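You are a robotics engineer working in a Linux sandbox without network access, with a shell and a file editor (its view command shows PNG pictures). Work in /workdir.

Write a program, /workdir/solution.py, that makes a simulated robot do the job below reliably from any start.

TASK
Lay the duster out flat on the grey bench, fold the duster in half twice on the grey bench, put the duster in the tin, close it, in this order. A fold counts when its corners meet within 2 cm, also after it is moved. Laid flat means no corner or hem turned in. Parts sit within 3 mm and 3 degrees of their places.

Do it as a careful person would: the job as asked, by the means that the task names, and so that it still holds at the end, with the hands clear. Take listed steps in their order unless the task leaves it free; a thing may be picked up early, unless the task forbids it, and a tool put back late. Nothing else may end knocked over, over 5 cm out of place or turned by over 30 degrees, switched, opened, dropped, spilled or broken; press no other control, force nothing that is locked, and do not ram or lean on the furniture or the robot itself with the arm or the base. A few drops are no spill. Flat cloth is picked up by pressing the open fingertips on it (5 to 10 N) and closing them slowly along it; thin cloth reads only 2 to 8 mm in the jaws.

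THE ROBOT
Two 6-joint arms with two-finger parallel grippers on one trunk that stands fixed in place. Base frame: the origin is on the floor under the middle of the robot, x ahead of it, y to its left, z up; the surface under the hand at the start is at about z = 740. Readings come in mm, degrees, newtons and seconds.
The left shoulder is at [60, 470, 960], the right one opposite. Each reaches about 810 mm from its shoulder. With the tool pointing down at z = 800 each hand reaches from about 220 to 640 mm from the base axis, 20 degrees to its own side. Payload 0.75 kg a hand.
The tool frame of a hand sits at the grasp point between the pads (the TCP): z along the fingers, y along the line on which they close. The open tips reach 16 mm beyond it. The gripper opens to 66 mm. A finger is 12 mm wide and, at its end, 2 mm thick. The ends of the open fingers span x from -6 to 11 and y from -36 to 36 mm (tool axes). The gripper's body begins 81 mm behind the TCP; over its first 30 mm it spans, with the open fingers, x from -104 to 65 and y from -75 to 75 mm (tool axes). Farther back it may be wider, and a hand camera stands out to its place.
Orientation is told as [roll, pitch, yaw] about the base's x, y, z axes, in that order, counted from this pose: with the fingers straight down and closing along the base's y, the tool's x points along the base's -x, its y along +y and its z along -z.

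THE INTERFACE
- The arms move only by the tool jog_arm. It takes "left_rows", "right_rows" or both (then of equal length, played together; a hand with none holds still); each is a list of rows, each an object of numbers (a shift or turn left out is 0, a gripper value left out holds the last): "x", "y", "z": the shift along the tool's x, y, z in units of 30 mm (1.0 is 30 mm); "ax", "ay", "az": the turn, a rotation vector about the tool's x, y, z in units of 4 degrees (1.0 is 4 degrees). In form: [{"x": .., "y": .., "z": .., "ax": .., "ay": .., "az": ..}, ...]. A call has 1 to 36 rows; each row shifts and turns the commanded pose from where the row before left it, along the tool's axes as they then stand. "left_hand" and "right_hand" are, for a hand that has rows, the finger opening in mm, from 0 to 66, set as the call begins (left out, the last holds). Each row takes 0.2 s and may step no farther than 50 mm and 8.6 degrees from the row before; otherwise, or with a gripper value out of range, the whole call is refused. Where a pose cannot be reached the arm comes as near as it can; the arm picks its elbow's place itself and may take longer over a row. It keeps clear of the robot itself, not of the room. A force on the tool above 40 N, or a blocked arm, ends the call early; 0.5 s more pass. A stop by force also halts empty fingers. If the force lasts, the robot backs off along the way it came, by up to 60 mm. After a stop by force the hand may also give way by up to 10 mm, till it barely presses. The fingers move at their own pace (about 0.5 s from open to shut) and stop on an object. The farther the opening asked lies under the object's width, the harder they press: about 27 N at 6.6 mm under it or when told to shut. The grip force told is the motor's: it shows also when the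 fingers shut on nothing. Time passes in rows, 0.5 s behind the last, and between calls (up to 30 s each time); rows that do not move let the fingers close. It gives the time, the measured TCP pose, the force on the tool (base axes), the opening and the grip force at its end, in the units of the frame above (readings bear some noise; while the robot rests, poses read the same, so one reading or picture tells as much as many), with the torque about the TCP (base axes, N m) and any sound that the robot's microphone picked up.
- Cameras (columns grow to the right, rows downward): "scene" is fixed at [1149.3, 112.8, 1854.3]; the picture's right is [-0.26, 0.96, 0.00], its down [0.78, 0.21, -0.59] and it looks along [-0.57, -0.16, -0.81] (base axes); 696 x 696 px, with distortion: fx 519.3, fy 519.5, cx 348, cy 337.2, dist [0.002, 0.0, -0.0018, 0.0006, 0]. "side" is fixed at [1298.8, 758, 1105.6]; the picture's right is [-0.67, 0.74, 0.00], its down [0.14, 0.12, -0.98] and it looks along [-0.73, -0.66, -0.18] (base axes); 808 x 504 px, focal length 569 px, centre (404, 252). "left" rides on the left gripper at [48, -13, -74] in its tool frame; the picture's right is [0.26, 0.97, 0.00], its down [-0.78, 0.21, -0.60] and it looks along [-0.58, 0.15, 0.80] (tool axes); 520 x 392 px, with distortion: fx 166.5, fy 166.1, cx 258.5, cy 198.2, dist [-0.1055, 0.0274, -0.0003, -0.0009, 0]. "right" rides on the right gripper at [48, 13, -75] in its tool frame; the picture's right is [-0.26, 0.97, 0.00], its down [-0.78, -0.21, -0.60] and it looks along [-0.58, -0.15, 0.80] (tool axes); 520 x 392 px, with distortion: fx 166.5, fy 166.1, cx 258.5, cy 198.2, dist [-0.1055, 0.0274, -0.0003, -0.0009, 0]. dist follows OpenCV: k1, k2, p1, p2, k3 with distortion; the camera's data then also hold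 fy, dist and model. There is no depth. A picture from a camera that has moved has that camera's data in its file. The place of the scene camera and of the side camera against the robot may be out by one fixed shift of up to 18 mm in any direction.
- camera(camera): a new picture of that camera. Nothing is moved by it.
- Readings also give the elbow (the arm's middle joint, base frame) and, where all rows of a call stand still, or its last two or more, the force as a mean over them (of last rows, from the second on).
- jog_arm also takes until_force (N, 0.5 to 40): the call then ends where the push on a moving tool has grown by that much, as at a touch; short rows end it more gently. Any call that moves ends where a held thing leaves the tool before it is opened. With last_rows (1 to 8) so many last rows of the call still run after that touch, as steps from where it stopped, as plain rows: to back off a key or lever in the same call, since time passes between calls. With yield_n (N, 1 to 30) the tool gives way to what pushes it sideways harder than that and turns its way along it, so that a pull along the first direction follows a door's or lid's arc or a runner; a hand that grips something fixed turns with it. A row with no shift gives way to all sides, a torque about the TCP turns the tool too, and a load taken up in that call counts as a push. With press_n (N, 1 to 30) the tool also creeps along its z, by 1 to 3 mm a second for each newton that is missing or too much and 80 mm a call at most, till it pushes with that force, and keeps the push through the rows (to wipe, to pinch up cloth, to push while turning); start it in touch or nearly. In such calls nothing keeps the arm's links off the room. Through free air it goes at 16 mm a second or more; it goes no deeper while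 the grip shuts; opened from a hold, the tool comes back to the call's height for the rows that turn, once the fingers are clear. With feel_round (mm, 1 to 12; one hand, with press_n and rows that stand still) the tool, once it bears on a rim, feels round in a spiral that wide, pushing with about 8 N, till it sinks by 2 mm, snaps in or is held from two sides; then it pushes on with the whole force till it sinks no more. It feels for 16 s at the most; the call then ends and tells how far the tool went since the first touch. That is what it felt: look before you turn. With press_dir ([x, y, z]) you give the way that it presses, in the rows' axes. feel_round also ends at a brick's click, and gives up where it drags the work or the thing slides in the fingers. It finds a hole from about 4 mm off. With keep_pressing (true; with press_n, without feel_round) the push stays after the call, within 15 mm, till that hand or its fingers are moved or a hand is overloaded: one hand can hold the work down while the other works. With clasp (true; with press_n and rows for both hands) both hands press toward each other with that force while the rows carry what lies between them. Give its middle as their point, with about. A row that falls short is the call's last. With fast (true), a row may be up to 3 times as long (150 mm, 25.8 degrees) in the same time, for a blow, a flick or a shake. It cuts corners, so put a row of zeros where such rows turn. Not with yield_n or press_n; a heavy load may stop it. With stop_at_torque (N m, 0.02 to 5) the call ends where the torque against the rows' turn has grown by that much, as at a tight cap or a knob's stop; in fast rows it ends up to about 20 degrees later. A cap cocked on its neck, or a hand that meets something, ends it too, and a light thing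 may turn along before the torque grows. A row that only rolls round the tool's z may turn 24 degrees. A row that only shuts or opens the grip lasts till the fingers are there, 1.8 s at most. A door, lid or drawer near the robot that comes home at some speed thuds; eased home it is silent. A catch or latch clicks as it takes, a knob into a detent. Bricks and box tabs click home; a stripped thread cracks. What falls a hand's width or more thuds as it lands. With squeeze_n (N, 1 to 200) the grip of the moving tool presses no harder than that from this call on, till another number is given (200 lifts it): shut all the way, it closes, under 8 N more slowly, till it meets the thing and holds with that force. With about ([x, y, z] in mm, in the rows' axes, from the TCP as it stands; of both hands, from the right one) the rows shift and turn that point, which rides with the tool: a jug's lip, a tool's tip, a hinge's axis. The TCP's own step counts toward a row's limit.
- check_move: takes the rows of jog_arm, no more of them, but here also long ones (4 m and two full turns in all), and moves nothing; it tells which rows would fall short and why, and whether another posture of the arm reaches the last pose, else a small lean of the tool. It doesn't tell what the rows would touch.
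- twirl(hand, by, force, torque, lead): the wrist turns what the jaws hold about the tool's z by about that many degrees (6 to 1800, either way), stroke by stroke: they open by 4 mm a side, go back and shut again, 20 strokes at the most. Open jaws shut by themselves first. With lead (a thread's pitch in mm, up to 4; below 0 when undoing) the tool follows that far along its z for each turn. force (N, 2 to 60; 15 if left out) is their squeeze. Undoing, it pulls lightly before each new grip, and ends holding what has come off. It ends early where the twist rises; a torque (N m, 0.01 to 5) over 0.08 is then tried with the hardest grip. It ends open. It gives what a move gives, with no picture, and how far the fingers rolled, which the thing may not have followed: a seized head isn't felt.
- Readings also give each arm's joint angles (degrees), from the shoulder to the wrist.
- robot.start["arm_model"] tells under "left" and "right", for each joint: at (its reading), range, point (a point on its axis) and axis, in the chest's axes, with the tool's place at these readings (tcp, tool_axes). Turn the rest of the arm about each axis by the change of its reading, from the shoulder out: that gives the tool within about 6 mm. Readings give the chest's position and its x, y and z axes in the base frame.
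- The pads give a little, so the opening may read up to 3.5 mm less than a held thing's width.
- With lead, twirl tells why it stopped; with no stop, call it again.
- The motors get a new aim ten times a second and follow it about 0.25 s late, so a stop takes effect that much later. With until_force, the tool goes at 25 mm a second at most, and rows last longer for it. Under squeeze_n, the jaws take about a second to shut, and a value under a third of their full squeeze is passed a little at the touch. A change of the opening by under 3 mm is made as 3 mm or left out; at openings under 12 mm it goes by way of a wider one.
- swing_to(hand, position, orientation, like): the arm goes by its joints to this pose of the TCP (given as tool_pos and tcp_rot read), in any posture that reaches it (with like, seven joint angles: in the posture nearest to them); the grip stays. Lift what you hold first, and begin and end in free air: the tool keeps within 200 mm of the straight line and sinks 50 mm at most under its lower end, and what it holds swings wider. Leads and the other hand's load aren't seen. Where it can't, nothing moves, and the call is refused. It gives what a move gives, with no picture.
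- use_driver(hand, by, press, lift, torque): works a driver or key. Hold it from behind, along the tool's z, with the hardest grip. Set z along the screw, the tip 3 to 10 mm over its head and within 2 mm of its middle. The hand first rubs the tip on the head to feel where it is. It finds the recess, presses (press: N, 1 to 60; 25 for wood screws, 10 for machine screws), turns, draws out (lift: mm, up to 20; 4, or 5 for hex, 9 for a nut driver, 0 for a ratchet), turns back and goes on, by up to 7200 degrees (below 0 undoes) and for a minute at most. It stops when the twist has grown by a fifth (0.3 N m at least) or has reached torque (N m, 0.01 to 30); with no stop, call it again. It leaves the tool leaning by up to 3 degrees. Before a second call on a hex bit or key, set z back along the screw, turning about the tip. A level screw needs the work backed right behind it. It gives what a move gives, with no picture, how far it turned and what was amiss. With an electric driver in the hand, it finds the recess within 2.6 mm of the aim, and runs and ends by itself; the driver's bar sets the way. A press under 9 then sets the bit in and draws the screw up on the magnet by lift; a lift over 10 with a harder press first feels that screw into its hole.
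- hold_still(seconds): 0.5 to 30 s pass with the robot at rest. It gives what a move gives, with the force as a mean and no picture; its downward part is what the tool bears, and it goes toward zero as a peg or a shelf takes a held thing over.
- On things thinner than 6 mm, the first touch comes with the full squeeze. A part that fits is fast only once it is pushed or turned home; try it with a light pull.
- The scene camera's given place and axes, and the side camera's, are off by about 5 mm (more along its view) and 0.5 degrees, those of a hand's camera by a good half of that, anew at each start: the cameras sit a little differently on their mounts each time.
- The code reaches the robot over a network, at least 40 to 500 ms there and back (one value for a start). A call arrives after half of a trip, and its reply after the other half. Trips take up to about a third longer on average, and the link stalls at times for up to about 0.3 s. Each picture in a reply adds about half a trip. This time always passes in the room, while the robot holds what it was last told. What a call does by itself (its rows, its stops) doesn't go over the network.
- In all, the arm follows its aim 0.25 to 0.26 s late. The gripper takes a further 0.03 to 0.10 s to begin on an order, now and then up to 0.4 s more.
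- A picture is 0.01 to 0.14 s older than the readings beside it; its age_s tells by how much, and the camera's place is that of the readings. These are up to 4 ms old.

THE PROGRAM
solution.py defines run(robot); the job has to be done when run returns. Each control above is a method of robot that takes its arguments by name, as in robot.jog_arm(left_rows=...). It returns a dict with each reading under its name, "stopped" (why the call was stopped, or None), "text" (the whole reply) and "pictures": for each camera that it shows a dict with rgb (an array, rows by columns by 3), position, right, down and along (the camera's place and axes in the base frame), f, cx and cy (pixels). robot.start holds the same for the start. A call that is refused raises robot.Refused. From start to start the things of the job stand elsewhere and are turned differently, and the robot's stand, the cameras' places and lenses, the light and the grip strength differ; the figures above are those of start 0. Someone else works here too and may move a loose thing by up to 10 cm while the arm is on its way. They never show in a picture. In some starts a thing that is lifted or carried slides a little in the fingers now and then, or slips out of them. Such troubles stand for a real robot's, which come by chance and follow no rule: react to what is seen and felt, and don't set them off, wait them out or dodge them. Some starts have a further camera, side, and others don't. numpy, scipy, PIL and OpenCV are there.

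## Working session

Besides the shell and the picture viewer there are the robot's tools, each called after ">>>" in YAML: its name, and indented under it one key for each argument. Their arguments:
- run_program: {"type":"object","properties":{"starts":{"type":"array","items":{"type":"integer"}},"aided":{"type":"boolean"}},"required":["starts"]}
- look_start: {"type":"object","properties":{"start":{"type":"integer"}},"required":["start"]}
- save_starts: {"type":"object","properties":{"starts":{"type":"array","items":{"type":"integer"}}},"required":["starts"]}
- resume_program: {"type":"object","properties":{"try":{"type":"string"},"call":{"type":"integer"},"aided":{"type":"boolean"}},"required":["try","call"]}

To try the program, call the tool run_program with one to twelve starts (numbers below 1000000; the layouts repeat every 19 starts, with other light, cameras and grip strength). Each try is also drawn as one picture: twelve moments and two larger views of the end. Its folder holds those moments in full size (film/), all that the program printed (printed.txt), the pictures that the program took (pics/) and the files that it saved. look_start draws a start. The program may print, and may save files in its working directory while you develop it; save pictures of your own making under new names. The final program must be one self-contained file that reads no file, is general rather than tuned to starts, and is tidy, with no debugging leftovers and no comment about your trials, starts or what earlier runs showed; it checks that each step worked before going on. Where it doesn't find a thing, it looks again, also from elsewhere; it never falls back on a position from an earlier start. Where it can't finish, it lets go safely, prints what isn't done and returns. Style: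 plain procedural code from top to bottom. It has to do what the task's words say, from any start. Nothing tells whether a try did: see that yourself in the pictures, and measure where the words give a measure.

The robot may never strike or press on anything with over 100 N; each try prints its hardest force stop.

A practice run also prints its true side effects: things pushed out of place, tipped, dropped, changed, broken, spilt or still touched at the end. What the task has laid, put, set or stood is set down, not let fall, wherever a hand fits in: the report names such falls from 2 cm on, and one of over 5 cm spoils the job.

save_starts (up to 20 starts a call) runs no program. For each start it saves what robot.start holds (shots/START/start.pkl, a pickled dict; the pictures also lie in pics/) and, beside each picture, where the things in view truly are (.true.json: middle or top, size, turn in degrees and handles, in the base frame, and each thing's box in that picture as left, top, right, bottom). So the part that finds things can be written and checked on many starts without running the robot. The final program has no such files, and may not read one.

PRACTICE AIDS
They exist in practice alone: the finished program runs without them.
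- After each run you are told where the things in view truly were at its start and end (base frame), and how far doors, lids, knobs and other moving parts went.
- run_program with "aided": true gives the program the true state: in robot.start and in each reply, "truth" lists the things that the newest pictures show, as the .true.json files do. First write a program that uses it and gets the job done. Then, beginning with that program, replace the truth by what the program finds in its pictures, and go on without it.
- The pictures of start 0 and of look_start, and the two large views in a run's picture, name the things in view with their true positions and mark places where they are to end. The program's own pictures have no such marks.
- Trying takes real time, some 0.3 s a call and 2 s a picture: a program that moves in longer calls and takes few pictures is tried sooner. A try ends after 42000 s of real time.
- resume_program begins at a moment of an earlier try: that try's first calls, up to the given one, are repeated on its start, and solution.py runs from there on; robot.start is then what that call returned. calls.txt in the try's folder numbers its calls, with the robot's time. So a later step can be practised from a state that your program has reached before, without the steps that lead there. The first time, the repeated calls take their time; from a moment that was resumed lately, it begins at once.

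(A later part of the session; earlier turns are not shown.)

View /workdir/pics/m.png

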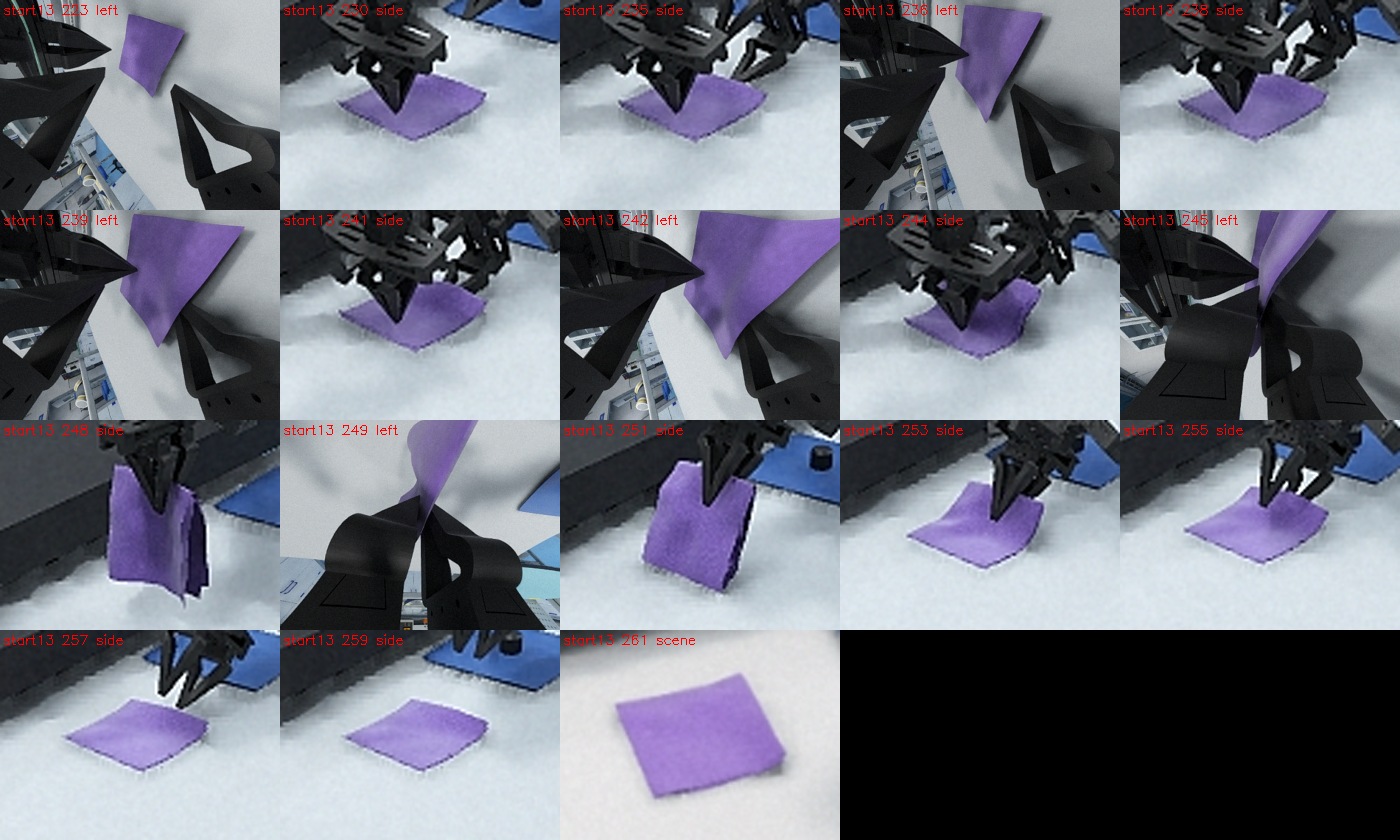

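```bash
cd /workdir; cat src/h_lid.py; cat dev/e4.py; grep -n "^def \|^    \"\"\"" src/b_things.py
```

```text
# ---------------------------------------------------------------- the lid

KNOB_HOLD = 14.0                        # the fingertips' height over the lid's underside when they hold its knob
SEATED = 40.0                           # how much higher the lid lies on the tin than on the bench


def carried(pose, start, end):
    """The hand's pose when the thing that it holds has gone from one (x, y, yaw) to another."""
    spin = turn([0.0, 0.0, end[2] - start[2]])
    return spin @ (pose[0] - np.r_[start[:2], 0.0]) + np.r_[end[:2], 0.0], spin @ pose[1]


def locate(name, lift=0.0):
    """Finds the lid or the tin anew with the scene camera."""
    view = look("scene")
    found = find_lid(view, LID_TOP + lift) if name == "lid" else find_tin(view)
    if found is not None:
        S.things[name] = fit_thing(name, found, [view], lift)[0]
    return found is not None


def see_closely(hand, name, lift=0.0):
    """Refines the thing's place with the hand's camera. Tells whether it is where it was thought to be."""
    thing, agree = fit_thing(name, S.things[name], [look(hand)], lift)
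    note("closely", hand, name, thing - S.things[name], agree, quiet=True)
    if agree >= 16 and norm((thing - S.things[name])[:2]) < 18:
        S.things[name] = thing
        return True
    return False


def knob_hold(hand, goal, lift, goal_lift):
    """A pose on the lid's knob from which the hand can carry the lid to the goal, and the goal's yaw for it."""
    lid, choices = S.things["lid"], []
    for lean in (0.0, 10.0, 20.0, 30.0):
        for yaw in lid[2] + 90.0 * np.arange(4):
            pose = above(lid, KNOB_HOLD + lift), grip_axes(yaw, lean)
            for spin in wrap(goal[2] - lid[2], 90.0) + np.array([0.0, 90.0, -90.0]):
                end = shifted(carried(pose, lid, np.r_[goal[:2], lid[2] + spin]), (goal_lift - lift) * UP)
                if all(has_room(hand, shifted(p, rise * UP), ()) for p in (pose, end) for rise in (0.0, 75.0)):
                    awkward = abs(wrap(yaw + 25 * SIDE[hand])) + abs(wrap(yaw + spin + 25 * SIDE[hand]))
                    choices.append((10 * lean + awkward + abs(spin), pose, spin))
        if choices:
            return min(choices, key=lambda choice: choice[0])[1:]
    raise Trouble(f"the {hand} hand cannot carry the lid")


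def pick_lid(hand, goal, lift=0.0, goal_lift=0.0):
    """Grips the lid's knob. Gives the pose of the hand and the lid's (x, y, yaw) as they then are, or None."""
    pose = knob_hold(hand, goal, lift, goal_lift)[0]
    move({hand: [raised(hand, max(0.0, pose[0][2] + 75 - aim_of(hand)[0][2])), shifted(pose, 75 * UP)]}, 40.0, {hand: OPEN})
    move({hand: shifted(pose, 45 * UP)}, 20.0)
    if not see_closely(hand, "lid", lift):
        return None
    pose, spin = knob_hold(hand, goal, lift, goal_lift)
    if move({hand: [shifted(pose, 28 * UP), pose]}, 10.0):
        return None
    settle({hand: pose}, 1.5, 2)
    still([hand], 2, {hand: 0.0})
    note("knob", S.arm[hand].gap)
    if not (20 < S.arm[hand].gap < 36 and see_closely(hand, "lid", lift)):
        return None
    return pose_of(hand), S.things["lid"].copy(), spin


def move_lid(hand, goal):
    """Carries the lid to another place on the bench."""
    for _ in range(4):
        hold = pick_lid(hand, goal)
        if hold:
            pose, lid, spin = hold
            S.things["lid"] = np.r_[goal[:2], lid[2] + spin]
            end = carried(pose, lid, S.things["lid"])
            move({hand: [shifted(pose, 20 * UP), shifted(end, 20 * UP), shifted(end, 6 * UP)]}, 25.0)
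            move({hand: shifted(end, -1.5 * UP)}, 3.0)
        let_go([hand])
        if hold:
            return
        park([hand])
        locate("lid")
    raise Trouble("the lid could not be moved")


def put_lid_on(hand):
    """Measures the tin from where the hand will let go of the lid, then fetches the lid and sets it on."""
    pose, spin = knob_hold(hand, S.things["tin"], 0.0, SEATED)
    end = shifted(carried(pose, S.things["lid"], np.r_[S.things["tin"][:2], S.things["lid"][2] + spin]), SEATED * UP)
    move({hand: [shifted(end, 75 * UP), shifted(end, 45 * UP)]}, 30.0, {hand: OPEN})
    if not see_closely(hand, "tin"):
        return False
    note("tin high", gauge()[1])
    move({hand: end}, 10.0)
    see_closely(hand, "tin")
    note("tin low", gauge()[1])
    hold = pick_lid(hand, S.things["tin"], 0.0, SEATED)
    if not hold:
        return False
    note("lid held", gauge()[0])
    pose, lid, spin = hold
    tin = S.things["tin"]
    S.things["lid"] = np.r_[tin[:2], lid[2] + spin + wrap(tin[2] - lid[2] - spin, 90.0)]
    end = shifted(carried(pose, lid, S.things["lid"]), SEATED * UP)
    move({hand: [shifted(pose, 70 * UP), shifted(end, 30 * UP), shifted(end, 12 * UP)]}, 25.0)
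    settle({hand: shifted(end, 12 * UP)}, 0.8, 3)
    glance(hand, "scene")
    note("hover", lid_on_tin(), pose_of(hand)[0] - end[0])
    move({hand: shifted(end, 1 * UP)}, 3.0, touching=True)
    still([hand], 5, **pressing([hand], 4.0))
    glance(hand, "scene")
    note("down", lid_on_tin(), pose_of(hand)[0] - end[0], S.arm[hand].moment * 10)
    let_go([hand])
    glance(hand, "scene", "side")
    note("free", lid_on_tin())
    return True
INSET = 18.0
def lid_aside():
    lid = S.things['lid']
    if square_corners(lid, LID_HALF)[:, 1].min() < 230: move_lid('left', np.array([min(lid[0], 480.), 420., lid[2]]))
def flat_body(robot):
    lid_aside()
    for rnd in range(4):
        outline, seen = see_duster(); mark('see'); c, size, a = rect_of(outline)
        op = robot.truth['duster']['lies_open']
        say('SEE', str(op), size, str(round(cv2.contourArea(outline.astype(np.float32)) / 240**2, 2)))
        if rnd == 2: break
        pair = choose_pair(outline, seen)
        if pair is None: say('no pair'); break
        C = true_corners(); D = {h: np.linalg.norm(C[:, :2] - g.corner.place, axis=1) for h, g in pair[1].items()}
        say(pair[0], *[f'{h[0]} c{d.argmin()}/{d.min():.0f}' for h, d in D.items()])
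        if not (pinch_corners(pair[1]) and spread(*pair)): let_go(HANDS)
def lid_body(robot):
    outline, seen = see_duster(); c = outline.mean(0); h = 'left'
    ch = sorted(pinch_choices(h, c + [20, 0], 90) + pinch_choices(h, c + [20, 0], 0)); pose = above(c + [20, 0], 0), grip_axes(*ch[0][1:])
    move({h: shifted(pose, 100 * UP)}, 40.0); pinch({h: pose})
    to = above((330, 560), 200), grip_axes(0)
    move({h: [raised(h, 190), to, shifted(to, -160 * UP)]}, 40.0); let_go([h]); park()
    locate('lid'); locate('tin'); say(*gauge())
    move_lid('left', np.array([340., max(10., square_corners(S.things['tin'], 85)[:, 1].max() + 140), S.things['tin'][2]])); park(); say('moved', gauge()[0])
    locate('lid'); mark('handover'); put_lid_on('right'); park(); look('scene')
def body(robot):
    k = layout(robot); begin(robot); calibrate(); mark('cal')
    (lid_body if k in (0, 1, 5, 12, 16) else flat_body)(robot)
def run(robot): dev_run(robot, body)
4:def square_corners(thing, half):
9:def bench_limits(margin=0.0):
14:def find_bench(view):
15:    """The bench's (x, y, yaw): the place where grey lies inside its outline and none outside."""
27:def match_polygons(evidence, polygons, step):
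28:    """For each place, the mean evidence inside the polygons (mm round it) less that in a band round them."""
38:def best_square(match_at, low, step):
39:    """Score and (x, y, yaw) of the best match over all turns of a square."""
48:def find_lid(view, height=LID_TOP):
56:def find_tin(view):
57:    """Looks for the tin's sharp rim and its four walls, which are darker than the bench."""
79:def outline_points(name, thing, view, lift=0.0):
80:    """Points on the thing's straight edges as the view sees them, and their outward directions."""
97:def finger_points(view):
98:    """Points on the outline of the open fingertips, with the edges' and the outward directions."""
110:def edge_misses(view, name, points, tangents, normals, reach):
111:    """Seeks each edge point within reach pixels. Gives the points found, by how many pixels
145:def thing_rates(thing, points, rates):
146:    """How edge misses change with the thing's x, y and yaw."""
150:def fit_thing(name, thing, views, lift=0.0):
151:    """Refines a thing's (x, y, yaw) on its edges. Gives it with the number of edge points that agree."""
165:def adjust(views):
166:    """Fits the arms' joint offsets, all cameras' places and the three things to the edges in the views.
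```

```bash
cd /workdir; sed -n 45,209p src/b_things.py
```

```text
    return best


def find_lid(view, height=LID_TOP):
    low, high = bench_limits(5.0)
    blue = is_blue(plan_view(view, low, high, height, 3.0))
    score, lid = best_square(
        lambda yaw: match_polygons(blue, [square_corners(np.array([0, 0, yaw]), LID_HALF)], 3.0), low, 3.0)
    return lid if score > 0.5 else None


def find_tin(view):
    """Looks for the tin's sharp rim and its four walls, which are darker than the bench."""
    low, high = bench_limits(5.0)
    plan = plan_view(view, low, high, TIN_HEIGHT, 3.0)
    light = plan.mean(-1)
    other = cv2.dilate((is_blue(plan) | is_purple(plan) | (plan.max(-1) < 0.27)).astype(np.uint8), np.ones((3, 3)))
    shade = np.clip(1 - light / cv2.dilate(cv2.blur(light, (3, 3)), np.ones((25, 25))).clip(0.5), 0, 0.5)
    sharp = np.clip(cv2.morphologyEx(light, cv2.MORPH_GRADIENT, np.ones((3, 3))), 0, 0.25)
    shade, sharp = np.where(other, 0.05, shade), np.where(other, 0.03, sharp)
    score, tin = 0.0, (low + high) / 2
    for _ in range(2):
        lean = (view.place[:2] - tin[:2]) * TIN_HEIGHT / (view.place[2] - BENCH_Z)

        def match_at(yaw):
            rim = square_corners(np.array([0, 0, yaw]), TIN_INSIDE + 2)
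            edges = [rim[[i - 1, i]] for i in range(4)]
            walls = [np.vstack([edge, edge[::-1] + lean]) for edge in edges]
            return match_polygons(shade, walls, 3.0) + 2 * match_polygons(sharp, edges, 3.0)

        score, tin = best_square(match_at, low, 3.0)
    return tin if score > 0.15 else None


def outline_points(name, thing, view, lift=0.0):
    """Points on the thing's straight edges as the view sees them, and their outward directions."""
    halves = {"bench": BENCH_HALF, "lid": (LID_HALF,) * 2, "tin": (TIN_INSIDE,) * 2}[name]
    points, normals = [], []
    for k in range(4):
        out, length = toward(thing[2] + 90 * k), halves[(k + 1) % 2] - 13
        middle = thing[:2] + halves[k % 2] * out
        facing = (view.place[:2] - middle) @ out / (view.place[2] - BENCH_Z - lift)
        if facing > {"bench": np.inf, "lid": 0.3, "tin": -0.2}[name]:
            continue
        height = {"bench": 0.0, "lid": LID_TOP - LID_PLATE * (facing > 0), "tin": TIN_HEIGHT}[name] + lift
        for along in np.linspace(-length, length, 40 if name == "bench" else 20):
            points.append(above(middle + along * across(out), height))
            normals.append(np.r_[out, 0.0])
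    points, normals = np.reshape(points, (-1, 3)), np.reshape(normals, (-1, 3))
    return points, np.cross(UP, normals), normals


def finger_points(view):
    """Points on the outline of the open fingertips, with the edges' and the outward directions."""
    points, tangents, normals = [], [], []
    for side in (1.0, -1.0):
        for start, end, out in FINGER_EDGES:
            start, end, out = (np.array(v) * [1, side, 1] for v in (start, end, out))
            for share in np.linspace(0, 1, 6):
                points.append(start + share * (end - start))
                tangents.append(unit(end - start))
                normals.append(out)
    return view.tcp + np.array(points) @ view.tool.T, np.array(tangents) @ view.tool.T, np.array(normals) @ view.tool.T


def edge_misses(view, name, points, tangents, normals, reach):
    """Seeks each edge point within reach pixels. Gives the points found, by how many pixels
    the model lies outside them, and how that changes as a point moves."""
    if not len(points):
        return points, np.zeros(0), points
    at = project(view, points)
    along = unit(project(view, points + tangents) - at)
    out = along[:, ::-1] * [1, -1]
    out *= np.sign(((project(view, points + normals) - at) * out).sum(1))[:, None]
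    gap = 5 if view.name == "scene" or name == "finger" else 7
    steps = np.arange(-2 * reach - gap, 2 * reach + gap + 1) / 2
    line = at[:, None] + steps[None, :, None] * out[:, None]
    profile = sum(sample(view.image, line + side * along[:, None]) for side in (-1.0, 0.0, 1.0)) / 3
    slope = 2 * gaussian_filter1d(profile[..., 0], 1.5, axis=1, order=1)[:, gap:-gap]
    inner, outer = profile[:, :-2 * gap], profile[:, 2 * gap:]
    if name == "bench":
        slope, fits = -slope, is_grey(inner) & is_blue(outer)
        if view.name == "scene":
            fits |= is_grey(inner) & (outer.min(-1) < 0.45) & (normals[:, :1] > -0.5)
    elif name == "lid":
        fits = is_blue(inner) & is_grey(outer, 0.45)
    elif name == "tin":
        fits = is_grey(outer) & (inner.min(-1) > 0.24) & (inner.max(-1) < 1.35 * inner.min(-1))
    else:
        fits = is_dark(inner) & (outer.min(-1) > 0.55)
    rows = np.arange(len(points))
    best = np.clip((slope * fits).argmax(1), 1, slope.shape[1] - 2)
    before, peak, after = slope[rows, best - 1], slope[rows, best], slope[rows, best + 1]
    found = fits[rows, best] & (peak > 0.03) & (peak >= before) & (peak >= after)
    found &= unit(points - view.place) @ view.axes[:, 2] > 0.45
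    misses = -(steps[gap:-gap][best] + 0.25 * (before - after) / np.minimum(before - 2 * peak + after, -1e-6))
    rates = np.stack([((project(view, points + 0.1 * e) - at) * out).sum(1) * 10 for e in np.eye(3)], 1)
    return points[found], misses[found], rates[found]


def thing_rates(thing, points, rates):
    """How edge misses change with the thing's x, y and yaw."""
    return np.c_[rates[:, :2], np.radians(np.cross(points - above(thing, 0), rates)[:, 2])]


def fit_thing(name, thing, views, lift=0.0):
    """Refines a thing's (x, y, yaw) on its edges. Gives it with the number of edge points that agree."""
    thing = np.array(thing, float)
    for reach in (12, 8, 5, 3, 2):
        normal, pull, agree = np.diag([0.01, 0.01, 0.05]), np.zeros(3), 0
        for view in views:
            points, misses, rates = edge_misses(view, name, *outline_points(name, thing, view, lift), reach)
            rows, weights = thing_rates(thing, points, rates), 1 / (1 + (misses / max(0.6, reach / 3)) ** 2)
            normal += rows.T @ (rows * weights[:, None])
            pull -= rows.T @ (weights * misses)
            agree += int((abs(misses) < 1.2).sum())
        thing += np.linalg.solve(normal, pull)
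    return thing, agree


def adjust(views):
    """Fits the arms' joint offsets, all cameras' places and the three things to the edges in the views.
    Gives for each camera the share of its edge points that agree."""
    spreads = {"scene": [14, 14, 14, 0.5, 0.5, 0.5]}
    spreads.update({(view.name, name): [0.2] for view in views for name in list(S.things) + ["finger"]})
    spreads.update({name: [60, 60, 10] for name in S.things})
    spreads.update({hand: [0.7, 0.8, 1.0, 2.5, 2.5, 3, 2.5, 2.5, 3, 0.3, 0.3, 0.3] for hand in HANDS})
    spreads.update({i: [0.07, 0.1, 0.1, 0.25, 0.2, 0.15] for i in range(len(views))})
    ends = np.cumsum([len(s) for s in spreads.values()])
    part = {key: slice(end - len(spreads[key]), end) for key, end in zip(spreads, ends)}
    firmness = 1 / np.concatenate(list(spreads.values())) ** 2
    first, x = {name: thing.copy() for name, thing in S.things.items()}, np.zeros(ends[-1])
    for reach in (30, 30, 24, 18, 12, 8, 6, 4, 3, 3, 2, 2, 0):
        S.scene_error = x[part["scene"]].copy()
        for hand in HANDS:
            S.arm[hand].offset, S.arm[hand].mount_error = np.split(x[part[hand]].copy(), 2)
        S.things = {name: first[name] + x[part[name]] for name in first}
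        normal, pull, agree = np.diag(firmness), -firmness * x, {}
        for i, view in enumerate(views):
            place_camera(view, x[part[i]])
            on_hand = view.name in HANDS
            for name in list(S.things) + ["finger"] * on_hand:
                model = finger_points(view) if name == "finger" else outline_points(name, S.things[name], view)
                span = max(3, reach if on_hand else reach // 4)
                points, misses, rates = edge_misses(view, name, *model, min(span, 10) if name == "finger" else span)
                if len(points) < 5:
                    continue
                rows = np.zeros((len(points), len(x)))
                camera = -np.c_[rates, np.radians(np.cross(points - view.place, rates))]
                blur = part[view.name, name].start
                rows[:, blur], misses = 1.0, misses + x[blur]
                if on_hand:
                    rows[:, part[view.name]][:, 6:] = np.c_[camera[:, :3] @ view.tool, camera[:, 3:] @ view.tool]
                else:
                    rows[:, part["scene"]] = camera
                if name != "finger":
                    rows[:, part[name]] = thing_rates(S.things[name], points, rates)
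                    agree.setdefault(view.name, []).extend(abs(misses) < 1.0)
                    if on_hand:
                        rows[:, part[view.name]][:, :6] = rows[:, part[i]] = camera @ view.rates
                weights = 1 / (1 + (misses / max(0.5, span / 3)) ** 2)
                normal += rows.T @ (rows * weights[:, None])
                pull -= rows.T @ (weights * misses)
        x += np.linalg.solve(normal, pull)
    return {name: (float(np.mean(good)), len(good)) for name, good in agree.items()}
```

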